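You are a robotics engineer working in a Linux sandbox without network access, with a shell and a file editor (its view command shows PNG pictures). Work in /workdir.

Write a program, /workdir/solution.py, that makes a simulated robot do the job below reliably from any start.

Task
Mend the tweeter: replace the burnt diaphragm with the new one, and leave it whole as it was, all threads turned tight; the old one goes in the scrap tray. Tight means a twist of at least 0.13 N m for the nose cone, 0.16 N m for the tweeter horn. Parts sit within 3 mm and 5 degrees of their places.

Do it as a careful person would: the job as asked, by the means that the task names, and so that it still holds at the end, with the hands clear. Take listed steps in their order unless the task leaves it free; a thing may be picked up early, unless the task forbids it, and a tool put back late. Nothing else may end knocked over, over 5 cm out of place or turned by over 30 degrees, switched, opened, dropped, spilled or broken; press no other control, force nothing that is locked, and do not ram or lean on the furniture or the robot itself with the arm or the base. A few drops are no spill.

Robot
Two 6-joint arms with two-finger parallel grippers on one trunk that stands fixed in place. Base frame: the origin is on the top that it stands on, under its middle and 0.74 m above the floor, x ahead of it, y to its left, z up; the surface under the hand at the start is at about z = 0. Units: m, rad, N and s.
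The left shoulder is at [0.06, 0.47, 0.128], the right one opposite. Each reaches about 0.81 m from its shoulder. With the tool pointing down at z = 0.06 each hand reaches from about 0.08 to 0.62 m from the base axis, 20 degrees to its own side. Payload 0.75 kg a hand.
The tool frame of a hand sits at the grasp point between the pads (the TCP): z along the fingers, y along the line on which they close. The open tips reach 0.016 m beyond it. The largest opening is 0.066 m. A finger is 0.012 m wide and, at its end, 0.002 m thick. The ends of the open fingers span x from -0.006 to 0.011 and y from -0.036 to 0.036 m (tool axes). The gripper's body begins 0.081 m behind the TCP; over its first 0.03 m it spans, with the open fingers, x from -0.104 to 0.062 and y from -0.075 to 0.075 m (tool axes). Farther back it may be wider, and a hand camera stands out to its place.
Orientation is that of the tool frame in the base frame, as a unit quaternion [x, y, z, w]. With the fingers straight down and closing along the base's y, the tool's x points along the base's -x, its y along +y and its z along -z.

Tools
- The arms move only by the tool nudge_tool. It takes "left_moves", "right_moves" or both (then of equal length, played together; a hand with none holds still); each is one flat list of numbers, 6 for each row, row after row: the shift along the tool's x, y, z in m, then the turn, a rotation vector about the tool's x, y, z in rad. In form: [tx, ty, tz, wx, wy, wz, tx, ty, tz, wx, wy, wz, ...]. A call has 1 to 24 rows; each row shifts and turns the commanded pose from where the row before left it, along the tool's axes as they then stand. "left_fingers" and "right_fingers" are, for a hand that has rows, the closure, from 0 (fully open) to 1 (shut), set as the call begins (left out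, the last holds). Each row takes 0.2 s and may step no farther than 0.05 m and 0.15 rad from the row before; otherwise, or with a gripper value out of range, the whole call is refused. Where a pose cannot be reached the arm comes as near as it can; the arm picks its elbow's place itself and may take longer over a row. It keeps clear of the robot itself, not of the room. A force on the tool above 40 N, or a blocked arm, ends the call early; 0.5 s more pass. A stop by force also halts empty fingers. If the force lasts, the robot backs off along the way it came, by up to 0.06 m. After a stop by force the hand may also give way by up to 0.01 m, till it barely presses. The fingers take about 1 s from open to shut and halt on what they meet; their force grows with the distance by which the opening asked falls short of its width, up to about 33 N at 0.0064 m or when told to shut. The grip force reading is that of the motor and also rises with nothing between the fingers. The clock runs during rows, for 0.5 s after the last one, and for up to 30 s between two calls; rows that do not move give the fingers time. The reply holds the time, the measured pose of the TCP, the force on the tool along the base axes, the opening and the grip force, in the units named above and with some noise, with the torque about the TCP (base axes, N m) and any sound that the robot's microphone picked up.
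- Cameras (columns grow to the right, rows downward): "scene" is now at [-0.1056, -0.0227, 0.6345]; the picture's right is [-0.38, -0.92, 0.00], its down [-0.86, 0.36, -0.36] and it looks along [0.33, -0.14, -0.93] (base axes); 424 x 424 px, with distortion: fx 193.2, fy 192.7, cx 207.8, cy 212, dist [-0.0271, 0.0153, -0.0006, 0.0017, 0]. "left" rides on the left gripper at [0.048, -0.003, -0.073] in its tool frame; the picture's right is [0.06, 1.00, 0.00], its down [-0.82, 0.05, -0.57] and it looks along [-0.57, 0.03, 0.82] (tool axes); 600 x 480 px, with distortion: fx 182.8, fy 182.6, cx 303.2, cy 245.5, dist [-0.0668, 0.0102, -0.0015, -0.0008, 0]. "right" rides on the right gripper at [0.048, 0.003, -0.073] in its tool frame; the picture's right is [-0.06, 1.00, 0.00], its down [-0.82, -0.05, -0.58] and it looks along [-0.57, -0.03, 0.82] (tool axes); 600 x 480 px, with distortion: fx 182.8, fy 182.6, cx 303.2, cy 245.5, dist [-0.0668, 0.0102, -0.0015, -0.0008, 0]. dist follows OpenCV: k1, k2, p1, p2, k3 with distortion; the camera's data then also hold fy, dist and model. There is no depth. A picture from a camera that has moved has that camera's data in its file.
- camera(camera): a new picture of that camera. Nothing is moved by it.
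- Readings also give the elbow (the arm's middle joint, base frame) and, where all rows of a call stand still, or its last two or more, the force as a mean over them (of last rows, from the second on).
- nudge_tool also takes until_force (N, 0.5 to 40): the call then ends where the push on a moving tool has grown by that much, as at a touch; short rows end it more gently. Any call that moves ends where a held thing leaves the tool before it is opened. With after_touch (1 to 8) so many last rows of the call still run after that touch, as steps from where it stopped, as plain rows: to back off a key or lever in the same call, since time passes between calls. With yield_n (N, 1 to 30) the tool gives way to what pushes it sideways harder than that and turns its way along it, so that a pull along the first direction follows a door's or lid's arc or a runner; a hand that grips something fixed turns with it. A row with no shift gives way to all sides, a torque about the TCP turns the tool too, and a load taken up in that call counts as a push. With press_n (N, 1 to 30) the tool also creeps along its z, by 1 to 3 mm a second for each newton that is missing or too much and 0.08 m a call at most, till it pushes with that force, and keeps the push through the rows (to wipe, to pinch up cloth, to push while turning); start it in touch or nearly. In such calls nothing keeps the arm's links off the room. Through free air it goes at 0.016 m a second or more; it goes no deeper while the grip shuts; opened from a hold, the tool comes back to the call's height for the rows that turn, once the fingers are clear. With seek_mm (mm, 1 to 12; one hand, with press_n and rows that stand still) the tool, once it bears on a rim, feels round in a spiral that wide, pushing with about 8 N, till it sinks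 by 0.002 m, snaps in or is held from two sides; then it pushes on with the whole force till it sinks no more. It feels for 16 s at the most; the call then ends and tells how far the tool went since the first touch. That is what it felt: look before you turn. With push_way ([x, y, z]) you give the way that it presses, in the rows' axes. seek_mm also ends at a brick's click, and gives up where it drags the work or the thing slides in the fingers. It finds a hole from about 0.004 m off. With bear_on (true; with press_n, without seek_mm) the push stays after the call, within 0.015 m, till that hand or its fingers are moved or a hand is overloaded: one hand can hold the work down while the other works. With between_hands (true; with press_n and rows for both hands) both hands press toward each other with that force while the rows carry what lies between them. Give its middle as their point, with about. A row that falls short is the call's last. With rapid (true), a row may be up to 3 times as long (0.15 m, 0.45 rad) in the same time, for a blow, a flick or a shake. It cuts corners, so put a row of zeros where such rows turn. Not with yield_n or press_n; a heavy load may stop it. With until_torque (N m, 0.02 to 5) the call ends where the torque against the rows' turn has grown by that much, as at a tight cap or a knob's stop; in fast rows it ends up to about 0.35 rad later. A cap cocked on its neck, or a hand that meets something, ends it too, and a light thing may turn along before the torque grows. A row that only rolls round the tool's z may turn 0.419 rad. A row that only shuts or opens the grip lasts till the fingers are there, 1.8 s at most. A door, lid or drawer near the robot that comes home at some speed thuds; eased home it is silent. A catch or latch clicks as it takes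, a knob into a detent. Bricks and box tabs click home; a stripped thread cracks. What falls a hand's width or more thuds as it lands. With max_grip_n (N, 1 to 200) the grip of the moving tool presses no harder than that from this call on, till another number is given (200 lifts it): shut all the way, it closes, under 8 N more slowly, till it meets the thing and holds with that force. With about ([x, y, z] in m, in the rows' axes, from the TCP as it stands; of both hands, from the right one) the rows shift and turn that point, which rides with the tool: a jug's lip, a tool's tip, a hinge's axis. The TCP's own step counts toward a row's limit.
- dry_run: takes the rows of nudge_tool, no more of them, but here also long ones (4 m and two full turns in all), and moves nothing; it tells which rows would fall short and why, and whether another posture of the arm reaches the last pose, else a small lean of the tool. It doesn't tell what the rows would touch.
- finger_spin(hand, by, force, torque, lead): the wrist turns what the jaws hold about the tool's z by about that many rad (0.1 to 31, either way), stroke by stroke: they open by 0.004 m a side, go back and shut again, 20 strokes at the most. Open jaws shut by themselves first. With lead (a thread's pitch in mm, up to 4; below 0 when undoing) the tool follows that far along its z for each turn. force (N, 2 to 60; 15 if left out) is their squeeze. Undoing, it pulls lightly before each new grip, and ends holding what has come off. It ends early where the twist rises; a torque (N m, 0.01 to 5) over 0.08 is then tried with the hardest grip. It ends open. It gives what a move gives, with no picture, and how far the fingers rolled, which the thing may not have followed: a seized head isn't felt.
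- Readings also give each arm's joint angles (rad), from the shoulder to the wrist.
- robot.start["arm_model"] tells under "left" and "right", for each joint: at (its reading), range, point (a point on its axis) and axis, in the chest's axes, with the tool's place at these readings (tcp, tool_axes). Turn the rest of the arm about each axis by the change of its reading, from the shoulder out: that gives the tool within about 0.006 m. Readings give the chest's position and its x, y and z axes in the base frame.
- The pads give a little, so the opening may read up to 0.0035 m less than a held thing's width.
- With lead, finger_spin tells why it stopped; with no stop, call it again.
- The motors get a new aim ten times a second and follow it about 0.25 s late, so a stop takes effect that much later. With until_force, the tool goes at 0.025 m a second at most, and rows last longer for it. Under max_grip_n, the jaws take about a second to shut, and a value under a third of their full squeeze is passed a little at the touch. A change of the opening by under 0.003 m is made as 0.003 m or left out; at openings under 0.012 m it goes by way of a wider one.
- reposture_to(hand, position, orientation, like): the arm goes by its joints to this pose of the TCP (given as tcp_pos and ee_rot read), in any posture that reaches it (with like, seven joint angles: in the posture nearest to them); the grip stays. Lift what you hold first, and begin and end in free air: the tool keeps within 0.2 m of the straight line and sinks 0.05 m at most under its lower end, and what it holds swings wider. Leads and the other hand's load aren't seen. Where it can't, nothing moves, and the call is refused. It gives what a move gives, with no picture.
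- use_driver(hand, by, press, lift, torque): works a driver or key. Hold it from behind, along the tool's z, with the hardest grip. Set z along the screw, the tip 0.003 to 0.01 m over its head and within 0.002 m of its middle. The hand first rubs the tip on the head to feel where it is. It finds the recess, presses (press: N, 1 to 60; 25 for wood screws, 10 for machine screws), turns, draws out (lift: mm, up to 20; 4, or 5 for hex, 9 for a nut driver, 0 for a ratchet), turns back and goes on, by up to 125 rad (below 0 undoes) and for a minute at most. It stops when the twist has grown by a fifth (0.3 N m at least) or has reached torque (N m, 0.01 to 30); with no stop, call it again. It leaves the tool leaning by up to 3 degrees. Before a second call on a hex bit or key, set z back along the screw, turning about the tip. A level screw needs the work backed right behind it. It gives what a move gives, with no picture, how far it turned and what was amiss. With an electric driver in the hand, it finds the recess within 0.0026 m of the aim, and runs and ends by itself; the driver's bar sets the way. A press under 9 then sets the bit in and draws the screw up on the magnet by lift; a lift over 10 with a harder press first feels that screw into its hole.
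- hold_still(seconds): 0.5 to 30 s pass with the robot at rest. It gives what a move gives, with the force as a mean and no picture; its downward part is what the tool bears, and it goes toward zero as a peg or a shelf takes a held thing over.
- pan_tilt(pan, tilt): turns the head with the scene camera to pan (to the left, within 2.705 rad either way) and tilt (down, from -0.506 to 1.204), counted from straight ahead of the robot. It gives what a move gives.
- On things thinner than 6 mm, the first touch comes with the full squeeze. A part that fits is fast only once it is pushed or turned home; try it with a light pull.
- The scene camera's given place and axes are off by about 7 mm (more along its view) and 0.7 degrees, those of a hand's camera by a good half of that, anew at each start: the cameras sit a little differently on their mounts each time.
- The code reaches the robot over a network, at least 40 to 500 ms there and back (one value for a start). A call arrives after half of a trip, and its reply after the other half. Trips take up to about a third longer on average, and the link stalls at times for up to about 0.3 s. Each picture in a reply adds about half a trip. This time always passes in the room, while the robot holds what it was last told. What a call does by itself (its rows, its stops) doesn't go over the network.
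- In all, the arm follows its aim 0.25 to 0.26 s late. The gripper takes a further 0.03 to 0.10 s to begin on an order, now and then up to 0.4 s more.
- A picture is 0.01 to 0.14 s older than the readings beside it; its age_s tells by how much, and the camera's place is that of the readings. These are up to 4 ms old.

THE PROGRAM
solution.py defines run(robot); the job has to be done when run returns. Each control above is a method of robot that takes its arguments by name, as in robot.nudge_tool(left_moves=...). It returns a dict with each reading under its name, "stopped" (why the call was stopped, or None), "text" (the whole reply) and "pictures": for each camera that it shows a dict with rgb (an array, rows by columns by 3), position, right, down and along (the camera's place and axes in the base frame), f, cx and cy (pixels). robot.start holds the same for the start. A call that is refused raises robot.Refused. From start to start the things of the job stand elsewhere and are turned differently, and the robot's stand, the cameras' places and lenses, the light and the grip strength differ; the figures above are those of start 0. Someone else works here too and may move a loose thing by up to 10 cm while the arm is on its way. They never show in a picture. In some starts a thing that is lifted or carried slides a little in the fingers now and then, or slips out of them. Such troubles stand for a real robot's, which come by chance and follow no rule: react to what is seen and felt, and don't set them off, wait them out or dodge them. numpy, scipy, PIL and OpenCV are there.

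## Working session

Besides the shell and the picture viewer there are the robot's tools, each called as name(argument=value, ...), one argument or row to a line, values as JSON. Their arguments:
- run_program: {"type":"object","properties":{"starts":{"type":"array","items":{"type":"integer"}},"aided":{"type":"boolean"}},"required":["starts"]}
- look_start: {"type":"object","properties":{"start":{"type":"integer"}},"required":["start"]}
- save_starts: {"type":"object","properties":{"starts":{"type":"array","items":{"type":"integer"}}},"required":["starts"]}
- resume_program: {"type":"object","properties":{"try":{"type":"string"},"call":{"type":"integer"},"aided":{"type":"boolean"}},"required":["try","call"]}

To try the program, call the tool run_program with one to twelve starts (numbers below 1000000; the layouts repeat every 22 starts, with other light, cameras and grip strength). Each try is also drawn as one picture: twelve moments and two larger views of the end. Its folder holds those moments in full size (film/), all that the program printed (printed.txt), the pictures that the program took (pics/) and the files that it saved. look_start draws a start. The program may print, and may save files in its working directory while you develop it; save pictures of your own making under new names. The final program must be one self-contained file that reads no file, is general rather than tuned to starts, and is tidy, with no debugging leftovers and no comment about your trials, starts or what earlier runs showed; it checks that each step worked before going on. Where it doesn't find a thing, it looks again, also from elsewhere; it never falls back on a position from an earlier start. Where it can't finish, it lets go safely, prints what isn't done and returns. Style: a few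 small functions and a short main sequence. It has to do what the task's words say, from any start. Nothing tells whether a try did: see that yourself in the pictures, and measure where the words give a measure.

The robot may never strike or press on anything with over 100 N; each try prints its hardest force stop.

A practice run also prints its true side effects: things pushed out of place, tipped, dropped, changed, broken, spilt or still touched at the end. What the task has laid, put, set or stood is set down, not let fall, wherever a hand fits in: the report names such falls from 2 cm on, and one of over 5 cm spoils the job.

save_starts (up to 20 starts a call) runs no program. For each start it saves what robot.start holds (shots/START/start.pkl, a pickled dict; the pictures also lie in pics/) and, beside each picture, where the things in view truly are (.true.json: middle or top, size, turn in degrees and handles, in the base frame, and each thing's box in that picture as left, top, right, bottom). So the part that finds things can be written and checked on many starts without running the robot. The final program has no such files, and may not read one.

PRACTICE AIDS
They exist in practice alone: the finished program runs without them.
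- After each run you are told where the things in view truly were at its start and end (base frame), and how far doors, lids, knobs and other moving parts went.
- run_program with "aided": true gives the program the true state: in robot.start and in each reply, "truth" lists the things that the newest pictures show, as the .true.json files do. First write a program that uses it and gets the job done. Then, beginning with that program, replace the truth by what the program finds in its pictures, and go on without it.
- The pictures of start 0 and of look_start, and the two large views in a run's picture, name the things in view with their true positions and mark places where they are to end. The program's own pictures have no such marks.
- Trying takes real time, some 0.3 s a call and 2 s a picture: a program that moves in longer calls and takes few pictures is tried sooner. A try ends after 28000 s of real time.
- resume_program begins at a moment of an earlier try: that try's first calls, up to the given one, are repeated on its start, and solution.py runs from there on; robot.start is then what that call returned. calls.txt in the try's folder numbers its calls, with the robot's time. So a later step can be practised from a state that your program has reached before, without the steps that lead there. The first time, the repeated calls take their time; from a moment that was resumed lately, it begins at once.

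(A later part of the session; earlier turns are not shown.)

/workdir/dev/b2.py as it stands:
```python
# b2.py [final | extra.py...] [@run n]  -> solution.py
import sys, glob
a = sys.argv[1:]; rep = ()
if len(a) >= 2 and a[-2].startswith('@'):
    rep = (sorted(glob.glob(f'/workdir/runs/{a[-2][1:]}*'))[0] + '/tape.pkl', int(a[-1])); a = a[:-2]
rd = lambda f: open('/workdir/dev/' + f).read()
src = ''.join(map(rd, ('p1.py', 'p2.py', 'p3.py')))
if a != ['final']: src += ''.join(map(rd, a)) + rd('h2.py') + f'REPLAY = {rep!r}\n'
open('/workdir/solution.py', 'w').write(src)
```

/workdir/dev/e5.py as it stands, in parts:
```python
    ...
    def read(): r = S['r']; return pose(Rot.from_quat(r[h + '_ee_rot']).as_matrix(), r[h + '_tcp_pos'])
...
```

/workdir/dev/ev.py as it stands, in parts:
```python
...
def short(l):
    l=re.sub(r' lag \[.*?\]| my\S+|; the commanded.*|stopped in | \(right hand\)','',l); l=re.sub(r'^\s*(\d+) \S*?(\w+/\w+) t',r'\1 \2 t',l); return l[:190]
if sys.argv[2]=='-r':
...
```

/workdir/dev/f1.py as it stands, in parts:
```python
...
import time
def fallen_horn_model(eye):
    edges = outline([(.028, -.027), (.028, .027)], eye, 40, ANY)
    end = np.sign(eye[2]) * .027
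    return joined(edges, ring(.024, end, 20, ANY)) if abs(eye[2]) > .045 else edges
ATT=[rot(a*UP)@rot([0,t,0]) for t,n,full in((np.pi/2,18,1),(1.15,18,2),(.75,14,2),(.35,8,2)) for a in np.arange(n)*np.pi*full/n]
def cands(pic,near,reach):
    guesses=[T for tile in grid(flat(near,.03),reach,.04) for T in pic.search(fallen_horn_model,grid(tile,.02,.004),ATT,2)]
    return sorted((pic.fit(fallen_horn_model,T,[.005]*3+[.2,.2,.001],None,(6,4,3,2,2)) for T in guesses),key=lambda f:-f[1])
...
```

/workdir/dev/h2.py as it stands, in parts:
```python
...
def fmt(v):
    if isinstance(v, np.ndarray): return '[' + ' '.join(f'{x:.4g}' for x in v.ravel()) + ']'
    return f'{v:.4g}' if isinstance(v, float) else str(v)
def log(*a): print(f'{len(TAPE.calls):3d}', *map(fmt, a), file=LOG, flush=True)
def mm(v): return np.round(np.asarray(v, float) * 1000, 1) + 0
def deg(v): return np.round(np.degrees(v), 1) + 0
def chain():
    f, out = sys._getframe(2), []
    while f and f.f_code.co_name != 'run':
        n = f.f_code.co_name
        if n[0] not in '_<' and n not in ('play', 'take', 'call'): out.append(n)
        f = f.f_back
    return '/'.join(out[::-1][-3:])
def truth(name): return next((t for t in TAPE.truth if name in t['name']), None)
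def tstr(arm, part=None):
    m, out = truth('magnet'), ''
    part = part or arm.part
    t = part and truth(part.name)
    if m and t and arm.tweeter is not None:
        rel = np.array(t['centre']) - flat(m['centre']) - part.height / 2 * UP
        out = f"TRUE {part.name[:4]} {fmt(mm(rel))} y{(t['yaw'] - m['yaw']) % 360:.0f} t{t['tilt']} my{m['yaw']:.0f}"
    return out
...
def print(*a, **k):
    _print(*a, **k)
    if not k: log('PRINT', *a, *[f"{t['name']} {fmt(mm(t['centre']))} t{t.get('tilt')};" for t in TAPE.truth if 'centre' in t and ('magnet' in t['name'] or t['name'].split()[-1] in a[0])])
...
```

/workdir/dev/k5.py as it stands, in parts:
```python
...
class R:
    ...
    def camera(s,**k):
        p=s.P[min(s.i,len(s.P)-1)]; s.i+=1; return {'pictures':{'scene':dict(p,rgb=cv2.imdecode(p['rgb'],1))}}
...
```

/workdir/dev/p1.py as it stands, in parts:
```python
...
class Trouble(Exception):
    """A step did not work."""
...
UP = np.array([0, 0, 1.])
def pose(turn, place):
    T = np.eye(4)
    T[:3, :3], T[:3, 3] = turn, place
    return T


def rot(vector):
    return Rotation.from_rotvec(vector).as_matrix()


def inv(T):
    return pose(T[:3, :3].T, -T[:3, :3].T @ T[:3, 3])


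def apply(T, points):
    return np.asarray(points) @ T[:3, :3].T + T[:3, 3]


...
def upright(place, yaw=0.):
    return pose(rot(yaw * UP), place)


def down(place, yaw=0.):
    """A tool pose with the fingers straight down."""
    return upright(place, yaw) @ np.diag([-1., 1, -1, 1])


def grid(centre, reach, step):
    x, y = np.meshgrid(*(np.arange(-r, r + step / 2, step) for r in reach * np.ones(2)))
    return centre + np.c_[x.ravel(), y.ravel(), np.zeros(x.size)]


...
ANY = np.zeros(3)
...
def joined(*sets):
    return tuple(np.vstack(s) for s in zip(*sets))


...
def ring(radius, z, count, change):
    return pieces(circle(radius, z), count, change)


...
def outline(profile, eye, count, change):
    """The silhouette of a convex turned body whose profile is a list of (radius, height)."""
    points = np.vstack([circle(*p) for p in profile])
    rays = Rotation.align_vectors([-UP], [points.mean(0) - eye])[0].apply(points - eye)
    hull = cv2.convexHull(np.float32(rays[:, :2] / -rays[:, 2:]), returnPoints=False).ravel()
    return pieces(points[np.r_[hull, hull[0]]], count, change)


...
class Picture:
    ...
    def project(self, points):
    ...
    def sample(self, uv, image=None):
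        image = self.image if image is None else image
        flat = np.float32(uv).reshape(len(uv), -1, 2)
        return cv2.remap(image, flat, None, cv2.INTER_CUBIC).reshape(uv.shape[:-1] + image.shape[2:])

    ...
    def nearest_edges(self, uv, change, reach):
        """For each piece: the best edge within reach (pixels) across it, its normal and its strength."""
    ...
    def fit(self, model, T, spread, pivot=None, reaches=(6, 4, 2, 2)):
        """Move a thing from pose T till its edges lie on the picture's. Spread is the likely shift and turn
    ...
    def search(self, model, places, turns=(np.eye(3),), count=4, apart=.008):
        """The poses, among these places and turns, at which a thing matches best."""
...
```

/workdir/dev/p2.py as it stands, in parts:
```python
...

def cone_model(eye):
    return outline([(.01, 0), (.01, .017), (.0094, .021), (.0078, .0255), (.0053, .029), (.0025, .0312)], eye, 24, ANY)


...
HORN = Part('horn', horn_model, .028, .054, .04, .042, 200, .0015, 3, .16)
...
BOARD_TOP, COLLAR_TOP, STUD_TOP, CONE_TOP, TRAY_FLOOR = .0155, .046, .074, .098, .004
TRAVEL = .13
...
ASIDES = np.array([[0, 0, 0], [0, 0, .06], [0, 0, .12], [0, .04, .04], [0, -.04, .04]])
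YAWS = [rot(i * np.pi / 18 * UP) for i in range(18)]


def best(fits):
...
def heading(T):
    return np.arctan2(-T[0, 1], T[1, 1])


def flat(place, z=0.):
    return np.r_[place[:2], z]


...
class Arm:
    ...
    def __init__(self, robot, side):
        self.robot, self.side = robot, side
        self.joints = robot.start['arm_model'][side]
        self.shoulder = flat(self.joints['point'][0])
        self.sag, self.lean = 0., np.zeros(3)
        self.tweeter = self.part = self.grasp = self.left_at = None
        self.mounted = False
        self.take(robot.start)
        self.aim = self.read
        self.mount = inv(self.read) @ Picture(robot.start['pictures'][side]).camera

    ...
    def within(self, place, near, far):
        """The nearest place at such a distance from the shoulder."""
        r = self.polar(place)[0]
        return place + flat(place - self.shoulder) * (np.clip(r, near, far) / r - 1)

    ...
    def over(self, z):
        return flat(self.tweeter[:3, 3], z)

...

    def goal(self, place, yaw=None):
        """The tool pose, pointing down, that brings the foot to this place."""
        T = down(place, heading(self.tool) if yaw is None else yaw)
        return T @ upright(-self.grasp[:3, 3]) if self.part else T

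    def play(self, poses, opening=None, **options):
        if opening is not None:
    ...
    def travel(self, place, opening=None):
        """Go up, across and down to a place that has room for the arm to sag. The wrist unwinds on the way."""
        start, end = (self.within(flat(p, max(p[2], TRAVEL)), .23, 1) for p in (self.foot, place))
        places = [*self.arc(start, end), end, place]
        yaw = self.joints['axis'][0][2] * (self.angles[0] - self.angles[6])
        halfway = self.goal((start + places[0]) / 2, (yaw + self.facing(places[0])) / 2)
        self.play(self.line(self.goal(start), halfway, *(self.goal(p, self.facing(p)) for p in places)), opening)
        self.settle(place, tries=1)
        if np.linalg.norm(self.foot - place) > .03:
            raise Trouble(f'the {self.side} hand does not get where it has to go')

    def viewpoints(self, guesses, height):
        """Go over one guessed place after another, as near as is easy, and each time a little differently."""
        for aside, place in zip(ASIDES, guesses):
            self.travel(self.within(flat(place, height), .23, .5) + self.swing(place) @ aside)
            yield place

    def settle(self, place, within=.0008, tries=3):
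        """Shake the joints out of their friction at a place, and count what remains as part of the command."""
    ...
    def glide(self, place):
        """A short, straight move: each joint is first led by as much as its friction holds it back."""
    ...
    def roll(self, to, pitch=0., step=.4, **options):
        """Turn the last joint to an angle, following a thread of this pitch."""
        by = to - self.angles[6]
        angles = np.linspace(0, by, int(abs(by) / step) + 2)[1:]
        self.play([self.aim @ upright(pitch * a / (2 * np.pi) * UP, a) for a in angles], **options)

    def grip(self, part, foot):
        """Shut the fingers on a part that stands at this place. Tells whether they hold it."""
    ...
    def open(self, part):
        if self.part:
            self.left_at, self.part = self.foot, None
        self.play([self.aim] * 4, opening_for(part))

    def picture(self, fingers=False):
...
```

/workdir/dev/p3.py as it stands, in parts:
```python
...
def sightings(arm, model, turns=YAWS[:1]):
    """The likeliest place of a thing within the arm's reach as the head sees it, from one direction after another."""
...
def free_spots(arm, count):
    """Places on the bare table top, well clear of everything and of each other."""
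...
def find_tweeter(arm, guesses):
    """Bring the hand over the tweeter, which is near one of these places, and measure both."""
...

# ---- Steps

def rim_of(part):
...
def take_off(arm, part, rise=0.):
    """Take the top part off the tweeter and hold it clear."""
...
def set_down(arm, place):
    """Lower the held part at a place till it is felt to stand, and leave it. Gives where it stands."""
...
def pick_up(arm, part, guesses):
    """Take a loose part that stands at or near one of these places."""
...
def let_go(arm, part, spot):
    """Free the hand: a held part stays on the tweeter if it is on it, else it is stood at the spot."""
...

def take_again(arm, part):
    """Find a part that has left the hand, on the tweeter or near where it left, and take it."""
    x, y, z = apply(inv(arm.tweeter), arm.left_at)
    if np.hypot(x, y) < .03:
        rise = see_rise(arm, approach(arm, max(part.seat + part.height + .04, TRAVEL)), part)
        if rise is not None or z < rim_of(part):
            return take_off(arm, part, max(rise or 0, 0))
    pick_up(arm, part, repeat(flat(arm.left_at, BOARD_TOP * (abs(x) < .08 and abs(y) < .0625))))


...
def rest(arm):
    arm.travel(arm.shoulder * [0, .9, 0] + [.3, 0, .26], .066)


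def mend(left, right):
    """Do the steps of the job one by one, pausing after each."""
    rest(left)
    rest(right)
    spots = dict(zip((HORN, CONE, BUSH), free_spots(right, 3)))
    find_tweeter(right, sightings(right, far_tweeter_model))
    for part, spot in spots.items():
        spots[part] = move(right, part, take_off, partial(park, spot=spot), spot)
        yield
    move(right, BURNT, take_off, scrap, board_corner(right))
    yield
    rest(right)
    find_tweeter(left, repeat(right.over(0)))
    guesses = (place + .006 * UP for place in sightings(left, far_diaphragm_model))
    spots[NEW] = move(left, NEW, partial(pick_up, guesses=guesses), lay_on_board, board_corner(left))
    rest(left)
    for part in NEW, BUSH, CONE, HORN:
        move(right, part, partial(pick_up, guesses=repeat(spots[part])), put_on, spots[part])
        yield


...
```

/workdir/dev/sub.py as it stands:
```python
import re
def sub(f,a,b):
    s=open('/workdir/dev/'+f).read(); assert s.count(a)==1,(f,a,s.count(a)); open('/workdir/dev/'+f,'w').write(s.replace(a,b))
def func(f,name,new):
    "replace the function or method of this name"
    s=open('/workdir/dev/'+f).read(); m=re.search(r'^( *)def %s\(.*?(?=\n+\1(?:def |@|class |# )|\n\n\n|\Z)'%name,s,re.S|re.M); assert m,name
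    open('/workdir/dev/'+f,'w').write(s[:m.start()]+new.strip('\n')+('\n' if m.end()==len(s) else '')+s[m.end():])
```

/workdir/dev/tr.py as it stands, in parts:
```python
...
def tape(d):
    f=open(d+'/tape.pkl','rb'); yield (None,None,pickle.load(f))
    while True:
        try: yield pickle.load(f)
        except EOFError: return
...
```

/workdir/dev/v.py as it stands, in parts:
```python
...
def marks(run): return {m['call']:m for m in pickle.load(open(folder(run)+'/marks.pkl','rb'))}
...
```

```bash
cd /workdir/dev; python3 - <<'EOF'
from sub import *
sub('p2.py','''def cone_model(eye):''','''def fallen_horn_model(eye):
    """The horn from any side, with the origin in its middle."""
    edges = outline([(.028, -.027), (.028, .027)], eye, 40, ANY)
    return joined(edges, ring(.024, np.sign(eye[2]) * .027, 20, ANY)) if abs(eye[2]) > .045 else edges


def cone_model(eye):''')
sub('p2.py','''YAWS = [rot(i * np.pi / 18 * UP) for i in range(18)]
''','''YAWS = [rot(i * np.pi / 18 * UP) for i in range(18)]
ATTITUDES = [yaw @ rot([0, tilt, 0]) for yaw in YAWS for tilt in (-1.15, -.7, .2, .7, 1.15, np.pi / 2)]
''')
sub('p2.py',"""        self.sag, self.lean = 0., np.zeros(3)
        self.tweeter = self.part = self.grasp = self.left_at = None
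""","""        self.sag, self.lean, self.tip = 0., np.zeros(3), 0.
        self.tweeter = self.part = self.grasp = self.left_at = self.room = None
""")
func('p2.py','goal','''
    def goal(self, place, yaw=None):
        """The tool pose, pointing down unless it is tipped, that brings the foot to this place."""
        T = down(place, heading(self.tool) if yaw is None else yaw) @ pose(rot([0, -self.tip, 0]), 0)
        return T @ upright(-self.grasp[:3, 3]) if self.part else T
''')
sub('p2.py',"""        start, end = (self.within(flat(p, max(p[2], TRAVEL)), .23, 1) for p in (self.foot, place))
""","""        self.tip = 0.
        start, end = (self.within(flat(p, max(p[2], TRAVEL)), .23, 1) for p in (self.foot, place))
""")
sub('p3.py','''# ---- Steps
''','''def see_fallen(pic, near, reach):
    """The pose of the horn's middle, however it lies within reach of this place, or None."""
    def boldness(T):
        edges, change = fallen_horn_model(apply(inv(T), pic.camera[:3, 3]))
        uv = pic.project(apply(T, edges))
        return np.mean(pic.nearest_edges(uv, change, 1)[2] * pic.sample(uv[:, 2], pic.clear))

    pic.image /= 2  # Wood grain and shadows are too faint to count.
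    guesses = [T for tile in grid(near, reach, .04) for T in pic.search(fallen_horn_model, grid(tile, .02, .004), ATTITUDES, 2)]
    T = max((pic.fit(fallen_horn_model, T, [.005] * 3 + [.2, .2, .001])[0] for T in guesses), key=boldness)
    return T if boldness(T) > .84 else None


def mouth_of(pic, T):
    """The direction of a fallen horn's mouth: up, or if it lies flat, toward the knurled end."""
    axis = T[:3, 2] * np.sign(T[2, 2])
    if axis[2] > .4:
        return axis
    back = np.cross(np.cross(axis, pic.camera[:3, 3] - T[:3, 3]), axis)
    arc = Rotation.from_rotvec(np.outer(np.linspace(-.9, .9, 70), axis)).apply(.028 * back / np.linalg.norm(back))
    skin = pic.sample(pic.project(T[:3, 3] + arc + np.linspace(-.023, .023, 24)[:, None, None] * axis))
    rough = np.median(abs(np.diff(np.log(skin.mean(-1)), 2)), axis=1)
    return axis * np.sign(rough[16:].mean() - rough[:8].mean())


# ---- Steps
''')
sub('p3.py','''def take_again(arm, part):''','''def face_fallen(arm, T):
    """Close in on the fallen horn and turn the hand's long side to its mouth. Gives its middle and mouth, or None."""
    arm.travel(T[:3, 3] + .1 * UP)
    for height in .1, .07, .07:
        arm.settle(T[:3, 3] + height * UP, .002, 2)
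        pic = arm.picture()
        T = see_fallen(pic, T[:3, 3], 0)
        if T is None:
            return None
        mouth = mouth_of(pic, T)
        if mouth[2] > .95:
            break
        angle = arm.angles[6] + heading(arm.tool) - np.arctan2(mouth[1], mouth[0])
        arm.roll(np.clip((angle + np.pi) % (2 * np.pi) - np.pi, -3, 3))
    return T[:3, 3], mouth


def stand_up(arm, near):
    """Find the horn, which has dropped near this place, and stand it on its foot if it lies. Gives where it stands."""
    for place in arm.viewpoints(repeat(near), .15):
        T = see_fallen(arm.picture(), flat(place, .03), .16)
        seen = None if T is None else face_fallen(arm, T)
        if seen:
            break
    else:
        return near
    middle, mouth = seen
    foot, tilt = middle - HORN.height / 2 * mouth, np.arccos(mouth[2])
    if mouth[2] > .95:
        return foot
    arm.glide(middle + flat(.008 * mouth, .004))
    if not arm.grip(HORN, foot):
        raise Trouble('the fingers do not get hold of it')
    arm.glide(arm.foot + .03 * UP)
    arm.travel(arm.room + .07 * UP)
    arm.tip = min(tilt, 1.1)
    arm.settle(arm.room + .06 * UP, tries=1)
    return flat(set_down(arm, arm.room + HORN.radius * np.sin(tilt - arm.tip) * UP))


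def take_again(arm, part):''')
sub('p3.py',"""    pick_up(arm, part, repeat(flat(arm.left_at, BOARD_TOP * (abs(x) < .08 and abs(y) < .0625))))""",
"""    place = flat(arm.left_at, BOARD_TOP * (abs(x) < .08 and abs(y) < .0625))
    pick_up(arm, part, repeat(stand_up(arm, place) if part is HORN else place))""")
sub('p3.py',"""    find_tweeter(right, sightings(right, far_tweeter_model))
""","""    right.room = max(spots.values(), key=right.polar)
    find_tweeter(right, sightings(right, far_tweeter_model))
""")
EOF
cat > e31.py <<'EOF'

# experiment: drop the horn again and again
def mend(left, right):
    arm = right
    rest(left); rest(right)
    spots = free_spots(right, 3); right.room = max(spots, key=right.polar)
    find_tweeter(right, sightings(right, far_tweeter_model))
    take_off(arm, HORN)
    rng = np.random.default_rng(int(abs(arm.joints['at'][0]) * 1e4) % 9973)
    for k in range(4):
        way = list(arm.arc(arm.over(TRAVEL), flat(spots[0], TRAVEL))) or [flat(spots[0], TRAVEL)]
        place = way[rng.integers(1, len(way))] + np.r_[rng.uniform(-.02, .02, 2), 0]
        arm.travel(place)
        arm.roll(rng.uniform(-2.8, 2.8))
        arm.tip = rng.uniform(.25, .6); arm.settle(flat(place, .1), tries=1)
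        arm.open(HORN); arm.play([arm.aim] * 6)
        log('DROPPED', k, tstr(arm, HORN))
        for attempt in range(3):
            try:
                let_go(arm, HORN, spots[0]); take_again(arm, HORN); arm.picture()
                log('RECOVERED', k, attempt, tstr(arm, HORN)); break
            except Trouble as trouble: print(f'Trouble with the horn: {trouble}.')
        else: break
    return []
_see_fallen = see_fallen
def see_fallen(pic, near, reach):
    T = _see_fallen(pic, near, reach); t = truth('horn')
    log('  FALLEN', chain(), reach, None if T is None else (fmt(mm(T[:3, 3])), deg(np.arccos(abs(T[2, 2])))), 'true', mm(t['centre']), t['tilt'], t['yaw'])
    return T
_mouth_of = mouth_of
def mouth_of(pic, T):
    m = _mouth_of(pic, T); log('  MOUTH', np.round(m, 2)); return m
EOF
python3 - <<'EOF'
from k1 import *
print(np.round(down([0,0,0])[:3,:3]@rot([0,-1.,0]),2))
for run,ks in [('026_start71',[451,454,457,460]),('025_start58',[65,78,132,135,141])]:
    M=marks(run); C=tape(run)
    for k in ks:
        t=next((t for t in C[k][2].get('truth',[]) if 'horn' in t['name']),None); pic=picture(C,M[k]); t0=time.time()
        T=see_fallen(pic,flat(M[k]['tool'][:3,3],.03),.16 if k in(451,65) else .12)
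        print(k,None if T is None else (np.round((T[:3,3]-t['centre'])*1e3),np.round(mouth_of(pic,T),2)),t['tilt'],t['yaw'],f'{time.time()-t0:.0f}s',flush=True)
EOF
```

```text
[[-0.54  0.    0.84]
 [ 0.    1.    0.  ]
 [-0.84  0.   -0.54]]
451 (array([ 1.,  1., -0.]), array([ 0.53, -0.85, -0.  ])) 90 -147.0 31s
454 (array([ 1.,  1., -1.]), array([ 0.53, -0.85, -0.01])) 90 -147.0 18s
457 (array([ 2.,  1., -2.]), array([-0.53,  0.85,  0.01])) 90 -147.0 19s
460 (array([ 0.,  1., -1.]), array([ 0.53, -0.85, -0.02])) 90 -147.0 20s
65 None 46 -138.0 34s
78 (array([ 6., -7., -3.]), array([-0.02, -0.71,  0.7 ])) 46 -138.0 20s
132 (array([ 7., -4., -3.]), array([-0.19,  0.98, -0.03])) 90 10.0 20s
135 (array([ 8., -4., -5.]), array([-0.19,  0.98, -0.03])) 90 10.0 20s
141 (array([ 5., -4., -2.]), array([-0.2 ,  0.98, -0.03])) 90 10.0 19s
```

```bash
cd /workdir/dev; python3 - <<'EOF'
from sub import *
sub('p3.py',"""    guesses = [T for tile in grid(near, reach, .04) for T in pic.search(fallen_horn_model, grid(tile, .02, .004), ATTITUDES, 2)]
    T = max((pic.fit(fallen_horn_model, T, [.005] * 3 + [.2, .2, .001])[0] for T in guesses), key=boldness)
""","""    tiles = [grid(tile, min(reach, .04), .004) for tile in grid(near, max(reach - .04, 0), .08)]
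    guesses = [T for tile in tiles for T in pic.search(fallen_horn_model, tile, ATTITUDES, 6, .005)]
    T = max((pic.fit(fallen_horn_model, T, [.008] * 3 + [.3, .3, .001], None, (6, 4, 3, 2, 2))[0] for T in guesses), key=boldness)
""")
sub('p3.py',"T = see_fallen(pic, T[:3, 3], 0)","T = see_fallen(pic, T[:3, 3], .02)")
sub('p3.py',"flat(place, .03), .16)","flat(place, .034), .16)")
EOF
cat > f3.py <<'EOF'
from k1 import *
for run,ks in [[('026_start71',[451,454,457,460,463,470,438,344,300])],[('025_start58',[65,73,78,85,88,132,135,141,144])]][int(sys.argv[1])]:
    M=marks(run); C=tape(run)
    for k in ks:
        if k not in M: k=min(M,key=lambda j:abs(j-k)+99*('close_in' not in M[j]['tag'] or M[j]['tool'][2,3]<.085))
        t=next((t for t in C[k][2].get('truth',[]) if 'horn' in t['name']),dict(centre=np.zeros(3),tilt=None,yaw=None)); pic=picture(C,M[k]); t0=time.time()
        T=see_fallen(pic,flat(M[k]['tool'][:3,3],.034),.16)
        print(k,None if T is None else (np.round((T[:3,3]-t['centre'])*1e3),np.round(mouth_of(pic,T),2)),t['tilt'],np.round((t['centre']-M[k]['tool'][:3,3])*1e3),f'{time.time()-t0:.0f}s',flush=True)
EOF
(python3 f3.py 0 > /tmp/a.txt &  python3 f3.py 1 > /tmp/b.txt; wait); cat /tmp/a.txt /tmp/b.txt
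```

```text
451 (array([ 1.,  1., -0.]), array([ 0.53, -0.85, -0.  ])) 90 [   0.   23. -105.] 21s
454 (array([ 1.,  1., -1.]), array([ 0.53, -0.85, -0.01])) 90 [   1.   24. -163.] 20s
457 (array([ 2.,  1., -2.]), array([-0.53,  0.85,  0.01])) 90 [   2.   24. -229.] 19s
460 (array([ 0.,  1., -1.]), array([ 0.53, -0.85, -0.02])) 90 [   9.  -13. -147.] 18s
463 (array([ 2.,  2., -1.]), array([ 0.52, -0.85,  0.  ])) 90 [  -9.   61. -145.] 18s
470 (array([ 1., -1.,  1.]), array([-0.53,  0.85,  0.01])) 90 [  63.   30. -108.] 18s
436 (array([6., 1., 1.]), array([-0.2 ,  0.06,  0.98])) 0 [  -4.    1. -107.] 18s
344 None 0 [ 289. -270.  -60.] 18s
300 None 0 [ 286. -270.  -68.] 18s
65 (array([ 6., -7., -2.]), array([-0.05, -0.68,  0.73])) 46 [-16. -13. -95.] 20s
73 (array([ 5., -7., -2.]), array([-0.05, -0.68,  0.73])) 46 [ -15.  -11. -106.] 19s
78 (array([ 6., -7., -3.]), array([-0.02, -0.71,  0.71])) 46 [   8.  -23. -114.] 18s
85 None 46 [ -36.   -1. -115.] 19s
88 None 46 [ -16.  -12. -135.] 19s
132 (array([ 7., -4., -3.]), array([-0.19,  0.98, -0.03])) 90 [ 108.  -20. -116.] 19s
135 (array([ 9., -4., -5.]), array([-0.19,  0.98, -0.02])) 90 [ 131.  -31. -126.] 19s
141 None 90 [  86.   -9. -126.] 19s
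144 None 90 [ 108.  -19. -147.] 19s
```

```bash
cd /workdir/dev; python3 - <<'EOF'
from sub import *
sub('p3.py',"""    tiles = [grid(tile, min(reach, .04), .004) for tile in grid(near, max(reach - .04, 0), .08)]
    guesses = [T for tile in tiles for T in pic.search(fallen_horn_model, tile, ATTITUDES, 6, .005)]
""","""    tiles = [grid(tile, .018, .004) for tile in grid(near, reach - .02, .04)]
    guesses = [T for tile in tiles for T in pic.search(fallen_horn_model, tile, ATTITUDES, 3)]
""")
sub('p2.py',"ATTITUDES = [yaw @ rot([0, tilt, 0]) for yaw in YAWS for tilt in (-1.15, -.7, .2, .7, 1.15, np.pi / 2)]",
"ATTITUDES = [yaw @ rot([0, np.pi / 2, 0]) for yaw in YAWS] + [yaw @ rot([0, a, 0]) for yaw in YAWS[::2] for a in (-1.1, -.7, .2, .7, 1.1)]")
s=open('p3.py').read().replace('mouth[2] > .95','mouth[2] > .97').replace("    return T if boldness(T) > .84 else None","    pic.bold = boldness(T)\n    return T if boldness(T) > .84 else None"); open('p3.py','w').write(s)
EOF
sed -i "s/print(k,None/print(k,round(pic.bold,2),None/" f3.py
(python3 f3.py 0 > /tmp/a.txt &  python3 f3.py 1 > /tmp/b.txt; wait); cat /tmp/a.txt /tmp/b.txt
```

```text
451 0.98 (array([ 1.,  1., -0.]), array([ 0.53, -0.85, -0.  ])) 90 [   0.   23. -105.] 12s
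454 0.99 (array([ 1.,  1., -1.]), array([ 0.53, -0.85, -0.01])) 90 [   1.   24. -163.] 12s
457 0.98 (array([ 2.,  1., -2.]), array([-0.53,  0.85,  0.01])) 90 [   2.   24. -229.] 12s
460 0.95 (array([ 1.,  1., -1.]), array([ 0.52, -0.85,  0.01])) 90 [   9.  -13. -147.] 12s
463 0.94 (array([ 2.,  2., -1.]), array([ 0.52, -0.85,  0.  ])) 90 [  -9.   61. -145.] 13s
470 0.97 (array([ 1., -1.,  1.]), array([-0.53,  0.85,  0.01])) 90 [  63.   30. -108.] 13s
436 0.85 (array([6., 1., 1.]), array([-0.21,  0.06,  0.98])) 0 [  -4.    1. -107.] 13s
344 0.57 None 0 [ 289. -270.  -60.] 12s
300 0.55 None 0 [ 286. -270.  -68.] 12s
65 0.83 None 46 [-16. -13. -95.] 12s
73 0.83 None 46 [ -15.  -11. -106.] 12s
78 0.87 (array([ 6., -6., -3.]), array([-0.02, -0.71,  0.7 ])) 46 [   8.  -23. -114.] 12s
85 0.81 None 46 [ -36.   -1. -115.] 12s
88 0.78 None 46 [ -16.  -12. -135.] 12s
132 0.95 (array([ 7., -4., -3.]), array([-0.19,  0.98, -0.02])) 90 [ 108.  -20. -116.] 12s
135 0.91 (array([ 8., -4., -5.]), array([-0.18,  0.98, -0.03])) 90 [ 131.  -31. -126.] 12s
141 0.91 (array([ 5., -4., -2.]), array([-0.2 ,  0.98, -0.03])) 90 [  86.   -9. -126.] 11s
144 0.94 (array([ 6., -4., -3.]), array([-0.2 ,  0.98, -0.03])) 90 [ 108.  -19. -147.] 12s
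```

```bash
cd /workdir/dev; sed -i 's/boldness(T) > .84/boldness(T) > .75/' p3.py; sed -i "s/log('  FALLEN', chain(), reach,/log('  FALLEN', chain(), reach, float(pic.bold),/" e31.py; cd ..; python3 dev/b2.py e31.py; python3 -c "import ast;ast.parse(open('solution.py').read())"
```

```text
(no output)
```

run_program(
  starts=[2,9,13,18],
  aided=true,
)

```text
start 2: the program ran to its end; ended at 372 s after 140 calls; force stops 0; side effects: none; picture: runs/029_start2/film.png
truly, at the start (base frame, m): tweeter magnet middle [0.151, -0.031, 0.037], turned -84.0 degrees; new diaphragm middle [0.219, 0.165, 0.016], turned 16.0 degrees; nose cone middle [0.151, -0.031, 0.082], turned -84.0 degrees; tweeter horn middle [0.151, -0.031, 0.067], turned -84.0 degrees; scrap top [0.136, -0.223, 0.004], turned -108.0 degrees; tweeter leaflet middle [0.388, 0.024, 0.133], turned -89.0 degrees; peg board middle [0.171, 0.253, 0.008], turned -94.0 degrees; scrap tray middle [0.136, -0.223, 0.014], turned -108.0 degrees
truly, at the end (base frame, m): tweeter magnet middle [0.15, -0.032, 0.037], turned -83.0 degrees; new diaphragm middle [0.219, 0.165, 0.016], turned 16.0 degrees; nose cone middle [0.15, -0.032, 0.082], turned -83.0 degrees; tweeter horn middle [0.379, -0.362, 0.027], turned 9.0 degrees; burnt diaphragm middle [0.15, -0.032, 0.047], turned -83.0 degrees; scrap top [0.121, -0.212, 0.004], turned -105.0 degrees; blue t-shirt middle [0.367, 0.528, 0.044], its own corners (two of the hem, then the upper outer ends) [[0.359, 0.622, 0.003], [0.386, 0.518, 0.002], [0.239, 0.609, 0.012], [0.427, 0.597, 0.001]], the middle of its top edge [0.336, 0.418, 0.005], 12% lying open; scrap tray middle [0.121, -0.212, 0.014], turned -105.0 degrees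; peg board middle [0.171, 0.253, 0.008], turned -94.0 degrees; tweeter leaflet middle [0.427, 0.024, 0.133], turned -81.0 degrees
Stopped: row 2 steps farther than a row can; nothing moved.
Not done: take off the horn, take off the nose cone, take off the bush, scrap the burnt diaphragm, fit the new diaphragm, fit the bush, fit the nose cone, fit the horn.

start 9: the program ran to its end; ended at 902 s after 342 calls; force stops 0; side effects: none; picture: runs/029_start9/film.png
truly, at the start (base frame, m): tweeter magnet middle [0.157, -0.09, 0.037], turned -126.0 degrees; new diaphragm middle [0.102, 0.172, 0.016], turned -159.0 degrees; brass bush middle [0.157, -0.09, 0.06], turned -126.0 degrees; nose cone middle [0.157, -0.09, 0.082], turned -126.0 degrees; tweeter horn middle [0.157, -0.09, 0.067], turned -126.0 degrees; burnt diaphragm middle [0.157, -0.09, 0.047], turned -126.0 degrees; scrap top [0.123, -0.29, 0.004], turned -115.0 degrees; tweeter leaflet middle [0.403, -0.141, 0.133], turned -88.0 degrees; peg board middle [0.158, 0.199, 0.008], turned -57.0 degrees; scrap tray middle [0.123, -0.29, 0.014], turned -115.0 degrees
truly, at the end (base frame, m): tweeter magnet middle [0.155, -0.091, 0.037], turned -125.0 degrees; new diaphragm middle [0.102, 0.172, 0.016], turned -159.0 degrees; brass bush middle [0.155, -0.091, 0.06], turned -125.0 degrees; nose cone middle [0.155, -0.091, 0.082], turned -125.0 degrees; tweeter horn middle [0.452, -0.522, 0.027], turned -31.0 degrees; burnt diaphragm middle [0.155, -0.091, 0.047], turned -125.0 degrees; scrap top [0.108, -0.288, 0.004], turned -108.0 degrees; blue t-shirt middle [0.368, 0.428, 0.044], its own corners (two of the hem, then the upper outer ends) [[0.36, 0.522, 0.003], [0.386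, 0.418, 0.002], [0.239, 0.509, 0.012], [0.427, 0.497, 0.001]], the middle of its top edge [0.336, 0.318, 0.005], 12% lying open; scrap tray middle [0.108, -0.288, 0.014], turned -108.0 degrees; tweeter leaflet middle [0.421, -0.136, 0.133], turned -85.0 degrees; peg board middle [0.158, 0.199, 0.008], turned -57.0 degrees
Trouble with the horn: the right hand does not get where it has to go.
Trouble with the horn: the right hand does not get where it has to go.
Trouble with the horn: the right hand does not get where it has to go.
Trouble with the horn: the right hand does not get where it has to go.
Trouble with the horn: the right hand does not get where it has to go.
Not done: take off the horn, take off the nose cone, take off the bush, scrap the burnt diaphragm, fit the new diaphragm, fit the bush, fit the nose cone, fit the horn.

start 13: the program ran to its end; ended at 211 s after 94 calls; force stops 0; side effects: none; picture: runs/029_start13/film.png
truly, at the start (base frame, m): tweeter magnet middle [0.16, -0.053, 0.037], turned -82.0 degrees; new diaphragm middle [0.103, 0.13, 0.016], turned -36.0 degrees; nose cone middle [0.16, -0.053, 0.082], turned -82.0 degrees; tweeter horn middle [0.16, -0.053, 0.067], turned -82.0 degrees; scrap top [0.193, -0.274, 0.004], turned -112.0 degrees; tweeter leaflet middle [0.399, -0.068, 0.133], turned -91.0 degrees; peg board middle [0.161, 0.192, 0.008], turned -67.0 degrees; scrap tray middle [0.193, -0.274, 0.014], turned -112.0 degrees; blue t-shirt middle [0.367, 0.428, 0.044], its own corners (two of the hem, then the upper outer ends) [[0.359, 0.522, 0.003], [0.386, 0.418, 0.002], [0.239, 0.509, 0.012], [0.427, 0.497, 0.001]], the middle of its top edge [0.336, 0.318, 0.005], 12% lying open
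truly, at the end (base frame, m): tweeter magnet middle [0.159, -0.054, 0.037], turned -81.0 degrees; new diaphragm middle [0.103, 0.13, 0.016], turned -36.0 degrees; nose cone middle [0.159, -0.054, 0.082], turned -81.0 degrees; tweeter horn middle [0.491, -0.498, 0.027], turned -102.0 degrees; burnt diaphragm middle [0.159, -0.054, 0.047], turned -81.0 degrees; scrap top [0.193, -0.274, 0.004], turned -112.0 degrees; blue t-shirt middle [0.367, 0.428, 0.044], its own corners (two of the hem, then the upper outer ends) [[0.359, 0.522, 0.003], [0.386, 0.418, 0.002], [0.239, 0.509, 0.012], [0.427, 0.497, 0.001]], the middle of its top edge [0.336, 0.318, 0.005], 12% lying open; peg board middle [0.161, 0.192, 0.008], turned -67.0 degrees; scrap tray middle [0.193, -0.274, 0.014], turned -112.0 degrees
Stopped: row 2 steps farther than a row can; nothing moved.
Not done: take off the horn, take off the nose cone, take off the bush, scrap the burnt diaphragm, fit the new diaphragm, fit the bush, fit the nose cone, fit the horn.

start 18: the program ran to its end; ended at 208 s after 91 calls; force stops 0; side effects: none; picture: runs/029_start18/film.png
truly, at the start (base frame, m): tweeter magnet middle [0.148, 0.011, 0.037], turned -71.0 degrees; new diaphragm middle [0.144, 0.246, 0.016], turned -102.0 degrees; nose cone middle [0.148, 0.011, 0.082], turned -71.0 degrees; tweeter horn middle [0.148, 0.011, 0.067], turned -71.0 degrees; scrap top [0.13, -0.226, 0.004], turned -69.0 degrees; tweeter leaflet middle [0.402, 0.117, 0.133], turned -91.0 degrees; peg board middle [0.135, 0.246, 0.008], turned -91.0 degrees; scrap tray middle [0.13, -0.226, 0.014], turned -69.0 degrees; blue t-shirt middle [0.367, 0.528, 0.044], its own corners (two of the hem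, then the upper outer ends) [[0.359, 0.622, 0.003], [0.386, 0.518, 0.002], [0.239, 0.609, 0.012], [0.427, 0.597, 0.001]], the middle of its top edge [0.336, 0.418, 0.005], 12% lying open
truly, at the end (base frame, m): tweeter magnet middle [0.148, 0.01, 0.037], turned -70.0 degrees; new diaphragm middle [0.144, 0.246, 0.016], turned -102.0 degrees; nose cone middle [0.148, 0.01, 0.082], turned -70.0 degrees; tweeter horn middle [0.427, -0.252, 0.027], turned -84.0 degrees; burnt diaphragm middle [0.148, 0.01, 0.047], turned -70.0 degrees; scrap top [0.13, -0.226, 0.004], turned -69.0 degrees; blue t-shirt middle [0.367, 0.528, 0.044], its own corners (two of the hem, then the upper outer ends) [[0.359, 0.622, 0.003], [0.386, 0.518, 0.002], [0.239, 0.609, 0.012], [0.427, 0.597, 0.001]], the middle of its top edge [0.336, 0.418, 0.005], 12% lying open; scrap tray middle [0.13, -0.226, 0.014], turned -69.0 degrees; peg board middle [0.135, 0.246, 0.008], turned -91.0 degrees; tweeter leaflet middle [0.402, 0.117, 0.133], turned -91.0 degrees
Stopped: row 2 steps farther than a row can; nothing moved.
Not done: take off the horn, take off the nose cone, take off the bush, scrap the burnt diaphragm, fit the new diaphragm, fit the bush, fit the nose cone, fit the horn.
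```

```bash
cd /workdir; for s in 13 2; do echo == $s; sed -n '/DROPPED 0/,$p' runs/029_start$s/log.txt | grep -v "FIT\|LOOK" | sed -E 's/ lag \[[^]]*\]//; s/ my-?[0-9]+//; s/; the commanded.*//; s/ Tz \S+//' | awk -v s=$s 's==13 || /FALLEN|MOUTH|DROP|RECOV|PRINT|REFUS|STOP|NOTE/' | cut -c1-175 | head -62; done
```

```text
== 13
 60 DROPPED 0 TRUE horn [103 -354 1] y110 t90
 61 mend/let_go/open t132 r tcp [158.7 -441 139.2] tilt [-12.1 21.9] q6 -2.532 F [0.1 -1.6 -1.3] w 65.8 0 TRUE horn [103 -354 1] y110 t90  
 62 mend/let_go/travel t137 r tcp [159 -441.1 139.9] tilt [0.1 -0.2] q6 -0.049 F [4.3 -2 1.4] w 65.8 0.1 TRUE horn [103 -354 1] y110 t90  
 63 let_go/travel/settle t140 r tcp [157.4 -440.2 140.5] tilt [0.1 -0.3] q6 -0.045 F [-0.4 -0.5 -0.2] w 65.8 0.1 TRUE horn [103 -354 1] y110 t90  
 64 stand_up/viewpoints/travel t142 r tcp [150.4 -424.3 148] tilt [-0.5 0.1] q6 -0.051 F [1.7 -2.1 -0.8] w 65.8 0 TRUE horn [103 -354 1] y110 t90  
 65 viewpoints/travel/settle t145 r tcp [150 -423.1 149.6] tilt [0 -0.1] q6 -0.045 F [-0.5 0 -0.5] w 65.8 0.1 TRUE horn [103 -354 1] y110 t90  
 66   FALLEN mend/take_again/stand_up 0.16 0.95 ('[261.5 -405.7 21.4]', np.float64(89.9)) true [262 -408 28] 90 29
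 67 stand_up/face_fallen/travel t160 r tcp [104.7 -345.8 123.9] tilt [0.4 -0.2] q6 -0.063 F [3.8 0.9 0.6] w 65.8 0 TRUE horn [103 -354 1] y110 t90  
 68 face_fallen/travel/settle t163 r tcp [101.9 -345.8 122.2] tilt [0.6 -0.2] q6 -0.065 F [0.7 -0.2 0.2] w 65.8 0.1 TRUE horn [103 -354 1] y110 t90  
 69 stand_up/face_fallen/settle t167 r tcp [100.1 -344.9 120.1] tilt [-0.6 -0.1] q6 -0.068 F [-1.5 -0.4 0.5] w 65.8 0.1 TRUE horn [103 -354 1] y110 t90  
 70   FALLEN take_again/stand_up/face_fallen 0.02 0.9758 ('[259.8 -409.3 22.9]', np.float64(89.5)) true [262 -408 28] 90 29
 70   MOUTH [-0.46 0.89 -0.01]
 71 stand_up/face_fallen/roll t169 r tcp [99.8 -344.9 120.1] tilt [-0.7 -0.3] q6 -1.789 F [-0.8 0.1 -2.2] w 65.8 0 TRUE horn [103 -354 1] y110 t90  
 72 stand_up/face_fallen/settle t172 r tcp [100.5 -347 93.6] tilt [0.2 -0.2] q6 -1.806 F [1.8 0.6 -1.1] w 65.8 0 TRUE horn [103 -354 1] y110 t90  
 73   FALLEN take_again/stand_up/face_fallen 0.02 0.9634 ('[260.3 -407.9 23.1]', np.float64(88.9)) true [262 -408 28] 90 29
 73   MOUTH [-0.45 0.89 -0.02]
 74 stand_up/face_fallen/roll t173 r tcp [100.4 -347 93.6] tilt [0.2 -0.2] q6 -1.806 F [1.2 0.8 -1.8] w 65.8 0.1 TRUE horn [103 -354 1] y110 t90  
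 75 stand_up/face_fallen/settle t177 r tcp [100.1 -346.4 92.9] tilt [-0.1 0] q6 -1.805 F [1.4 -0.3 -0.9] w 65.8 0.1 TRUE horn [103 -354 1] y110 t90  
 76   FALLEN take_again/stand_up/face_fallen 0.02 0.9485 ('[260.3 -407.8 23.1]', np.float64(89.2)) true [262 -408 28] 90 29
 76   MOUTH [-0.45 0.89 -0.01]
 77 stand_up/face_fallen/roll t178 r tcp [100 -346.4 92.9] tilt [-0.1 0] q6 -1.805 F [2.3 0 -0.5] w 65.8 0.1 TRUE horn [103 -354 1] y110 t90  
 78 take_again/stand_up/glide t182 r tcp [96.7 -338.4 26.4] tilt [-0.4 0.2] q6 -1.791 F [1.8 -1 3.1] w 65.8 0 TRUE horn [103 -354 1] y110 t90  
 79 take_again/stand_up/grip t184 r tcp [96.6 -337.7 25.6] tilt [-0.2 0.1] q6 -1.784 F [3.3 0.5 3.7] w 54.7 33.4 TRUE horn [103 -354 1] y110 t90  
 80 take_again/stand_up/glide t186 r foot [112.2 -369.5 54] tilt [-0.3 0.3] q6 -1.775 F [0 -0.2 -6.1] w 54.7 32.8 TRUE horn [103 -354 31] y109 t90  
 81 take_again/stand_up/travel t192 r foot [208.3 -428.8 127.2] tilt [-0.6 0.4] q6 -0.045 F [-5.9 0.3 -2.8] w 54.7 33.1 TRUE horn [235 -441 104] y348 t91  
 82 take_again/stand_up/travel t194 r foot [352.1 -441.9 70.5] tilt [-0.4 0.4] q6 -0.03 F [0.7 -0.2 1.2] w 54.7 33.2 TRUE horn [379 -452 47] y348 t91  
 83 stand_up/travel/settle t197 r foot [349.4 -438.8 60.6] tilt [-1.4 0.6] q6 -0.024 F [0.2 -0.8 -3.1] w 54.7 32.9 TRUE horn [377 -449 37] y348 t92  
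 84 take_again/stand_up/settle t200 r foot [348.6 -440.9 58.1] tilt [42.8 -3.6] q6 -0.663 F [6.4 -0.8 -3.1] w 54.7 32.7 TRUE horn [365 -448 59] y341 t42  NOTE right hand out o
 85 stand_up/set_down/settle t201 r foot [348.5 -440.6 58] tilt [42.8 -3.6] q6 -0.707 F [6.7 -0.7 -3.3] w 54.7 33.1 TRUE horn [364 -448 59] y341 t42  NOTE right hand out of re
 86 stand_up/set_down/settle t202 r foot [348.4 -440.6 58] tilt [42.8 -3.6] q6 -0.707 F [6.8 -0.5 -3.1] w 54.7 32.6 TRUE horn [364 -448 59] y341 t42  NOTE right hand out of re
 87 stand_up/set_down/glide t203 r foot [347.1 -438.8 60.7] tilt [43.3 -3.7] q6 -0.782 F [6.6 -0.7 -3.1] w 54.7 32.9 TRUE horn [363 -446 61] y340 t41  NOTE right hand out of r
 88 REFUSED row 2 steps farther than a row can; nothing moved
 88 PRINT Stopped: row 2 steps farther than a row can; nothing moved. tweeter magnet [159 -54 37] t0;
 88 PRINT Not done: take off the horn, take off the nose cone, take off the bush, scrap the burnt diaphragm, fit the new diaphragm, fit the bush, fit the nose cone, fit the ho
 89 rest/travel t204 l tcp [298.2 423.7 258.6] tilt [-0.1 -0.3] q6 -0.012 F [-4.3 2.2 -2.7] w 66 0.1   
 90 rest/travel/settle t208 l tcp [299.2 422.8 259.3] tilt [-0.3 -0.2] q6 -0.009 F [0 0.5 -2.2] w 66 0.1   
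 91 rest/travel t209 r foot [348 -439.3 63.9] tilt [43.7 -4.1] q6 -0.867 F [6.7 -0.5 -1.1] w 65.8 0 TRUE horn [332 -444 0] y339 t0  NOTE right hand out of reach, approached as
 92 REFUSED row 1 steps farther than a row can; nothing moved
 94 AFTER tweeter magnet [159 -54 37] t0; new diaphragm [103 130 16] t0; nose cone [159 -54 82] t0; tweeter horn [491 -498 27] t0; burnt diaphragm [159 -54 47] t0; brass bush 
 94 real seconds 299
== 2
 59 DROPPED 0 TRUE horn [65 -278 0] y161 t0
 66   FALLEN mend/take_again/stand_up 0.16 0.9 ('[223.2 -309.1 30.5]', np.float64(18.3)) true [215 -310 27] 0 78
 70   FALLEN take_again/stand_up/face_fallen 0.02 0.7675 ('[225.6 -319.9 30]', np.float64(10.1)) true [215 -310 27] 0 78
 70   MOUTH [-0.16 0.08 0.98]
 83 RECOVERED 0 0 TRUE horn [64 -278 21] y161 t0
 89 DROPPED 1 TRUE horn [92 -236 1] y309 t90
 95   FALLEN mend/take_again/stand_up 0.16 0.7743 ('[329.3 -132 35.1]', np.float64(58.5)) true [242 -268 28] 90 -134
100   FALLEN take_again/stand_up/face_fallen 0.02 0.6893 None true [242 -268 28] 90 -134
103   FALLEN mend/take_again/stand_up 0.16 0.9271 ('[374.3 -98.8 30.3]', np.float64(22.7)) true [242 -268 28] 90 -134
108   FALLEN take_again/stand_up/face_fallen 0.02 0.5812 None true [242 -268 28] 90 -134
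111   FALLEN mend/take_again/stand_up 0.16 0.9233 ('[252.2 -282.1 23.8]', np.float64(83.5)) true [242 -268 28] 90 -134
115   FALLEN take_again/stand_up/face_fallen 0.02 0.9356 ('[249.5 -274.8 27.1]', np.float64(89.8)) true [242 -268 28] 90 -134
115   MOUTH [0.68 -0.73 0]
118   FALLEN take_again/stand_up/face_fallen 0.02 0.7891 ('[249.2 -276 26.9]', np.float64(88.3)) true [242 -268 28] 90 -134
118   MOUTH [0.68 -0.73 0.03]
121   FALLEN take_again/stand_up/face_fallen 0.02 0.8309 ('[249.1 -276 26.8]', np.float64(88.6)) true [242 -268 28] 90 -134
121   MOUTH [0.68 -0.73 0.02]
129 take_again/stand_up/settle t358 r foot [243.1 -316.6 58.6] tilt [39.6 13.7] q6 0.813 F [5.1 2 -2.1] w 54.6 32.7 TRUE horn [262 -320 54] y86 t44  NOTE right hand out of rea
130 stand_up/set_down/settle t358 r foot [243 -316.7 58.6] tilt [39.7 13.6] q6 0.815 F [5.9 0.8 -1.6] w 54.6 32.7 TRUE horn [262 -320 54] y86 t44  NOTE right hand out of reach
131 stand_up/set_down/settle t359 r foot [242.8 -316.8 58.6] tilt [39.7 13.6] q6 0.815 F [5.4 1.1 -1.9] w 54.6 33.1 TRUE horn [262 -320 54] y86 t44  NOTE right hand out of rea
132 stand_up/set_down/glide t361 r foot [241.8 -316.7 60.5] tilt [40 13.9] q6 0.913 F [5 0.8 -2.3] w 54.6 33 TRUE horn [260 -320 56] y86 t44  NOTE right hand out of reach, app
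133 stand_up/set_down/glide t362 r foot [239.3 -316.7 63.4] tilt [40.5 14.2] q6 1.121 F [6.2 1.8 -1.7] w 54.6 32.9 TRUE horn [256 -319 58] y87 t43  NOTE right hand out of reac
134 REFUSED row 2 steps farther than a row can; nothing moved
134 PRINT Stopped: row 2 steps farther than a row can; nothing moved. tweeter magnet [150 -32 37] t0;
134 PRINT Not done: take off the horn, take off the nose cone, take off the bush, scrap the burnt diaphragm, fit the new diaphragm, fit the bush, fit the nose cone, fit the ho
137 rest/travel t369 r foot [239.4 -315.3 64.5] tilt [40.9 14.6] q6 1.354 F [3.9 1.5 -0.2] w 65.8 0 TRUE horn [229 -330 0] y92 t0  NOTE right hand out of reach, approached as 
138 rest/travel/settle t370 r foot [239.2 -314.9 65.4] tilt [40.9 14.7] q6 1.354 F [5.2 2 -1.3] w 65.8 0.1 TRUE horn [229 -330 0] y92 t0  NOTE right hand out of reach, approac
```

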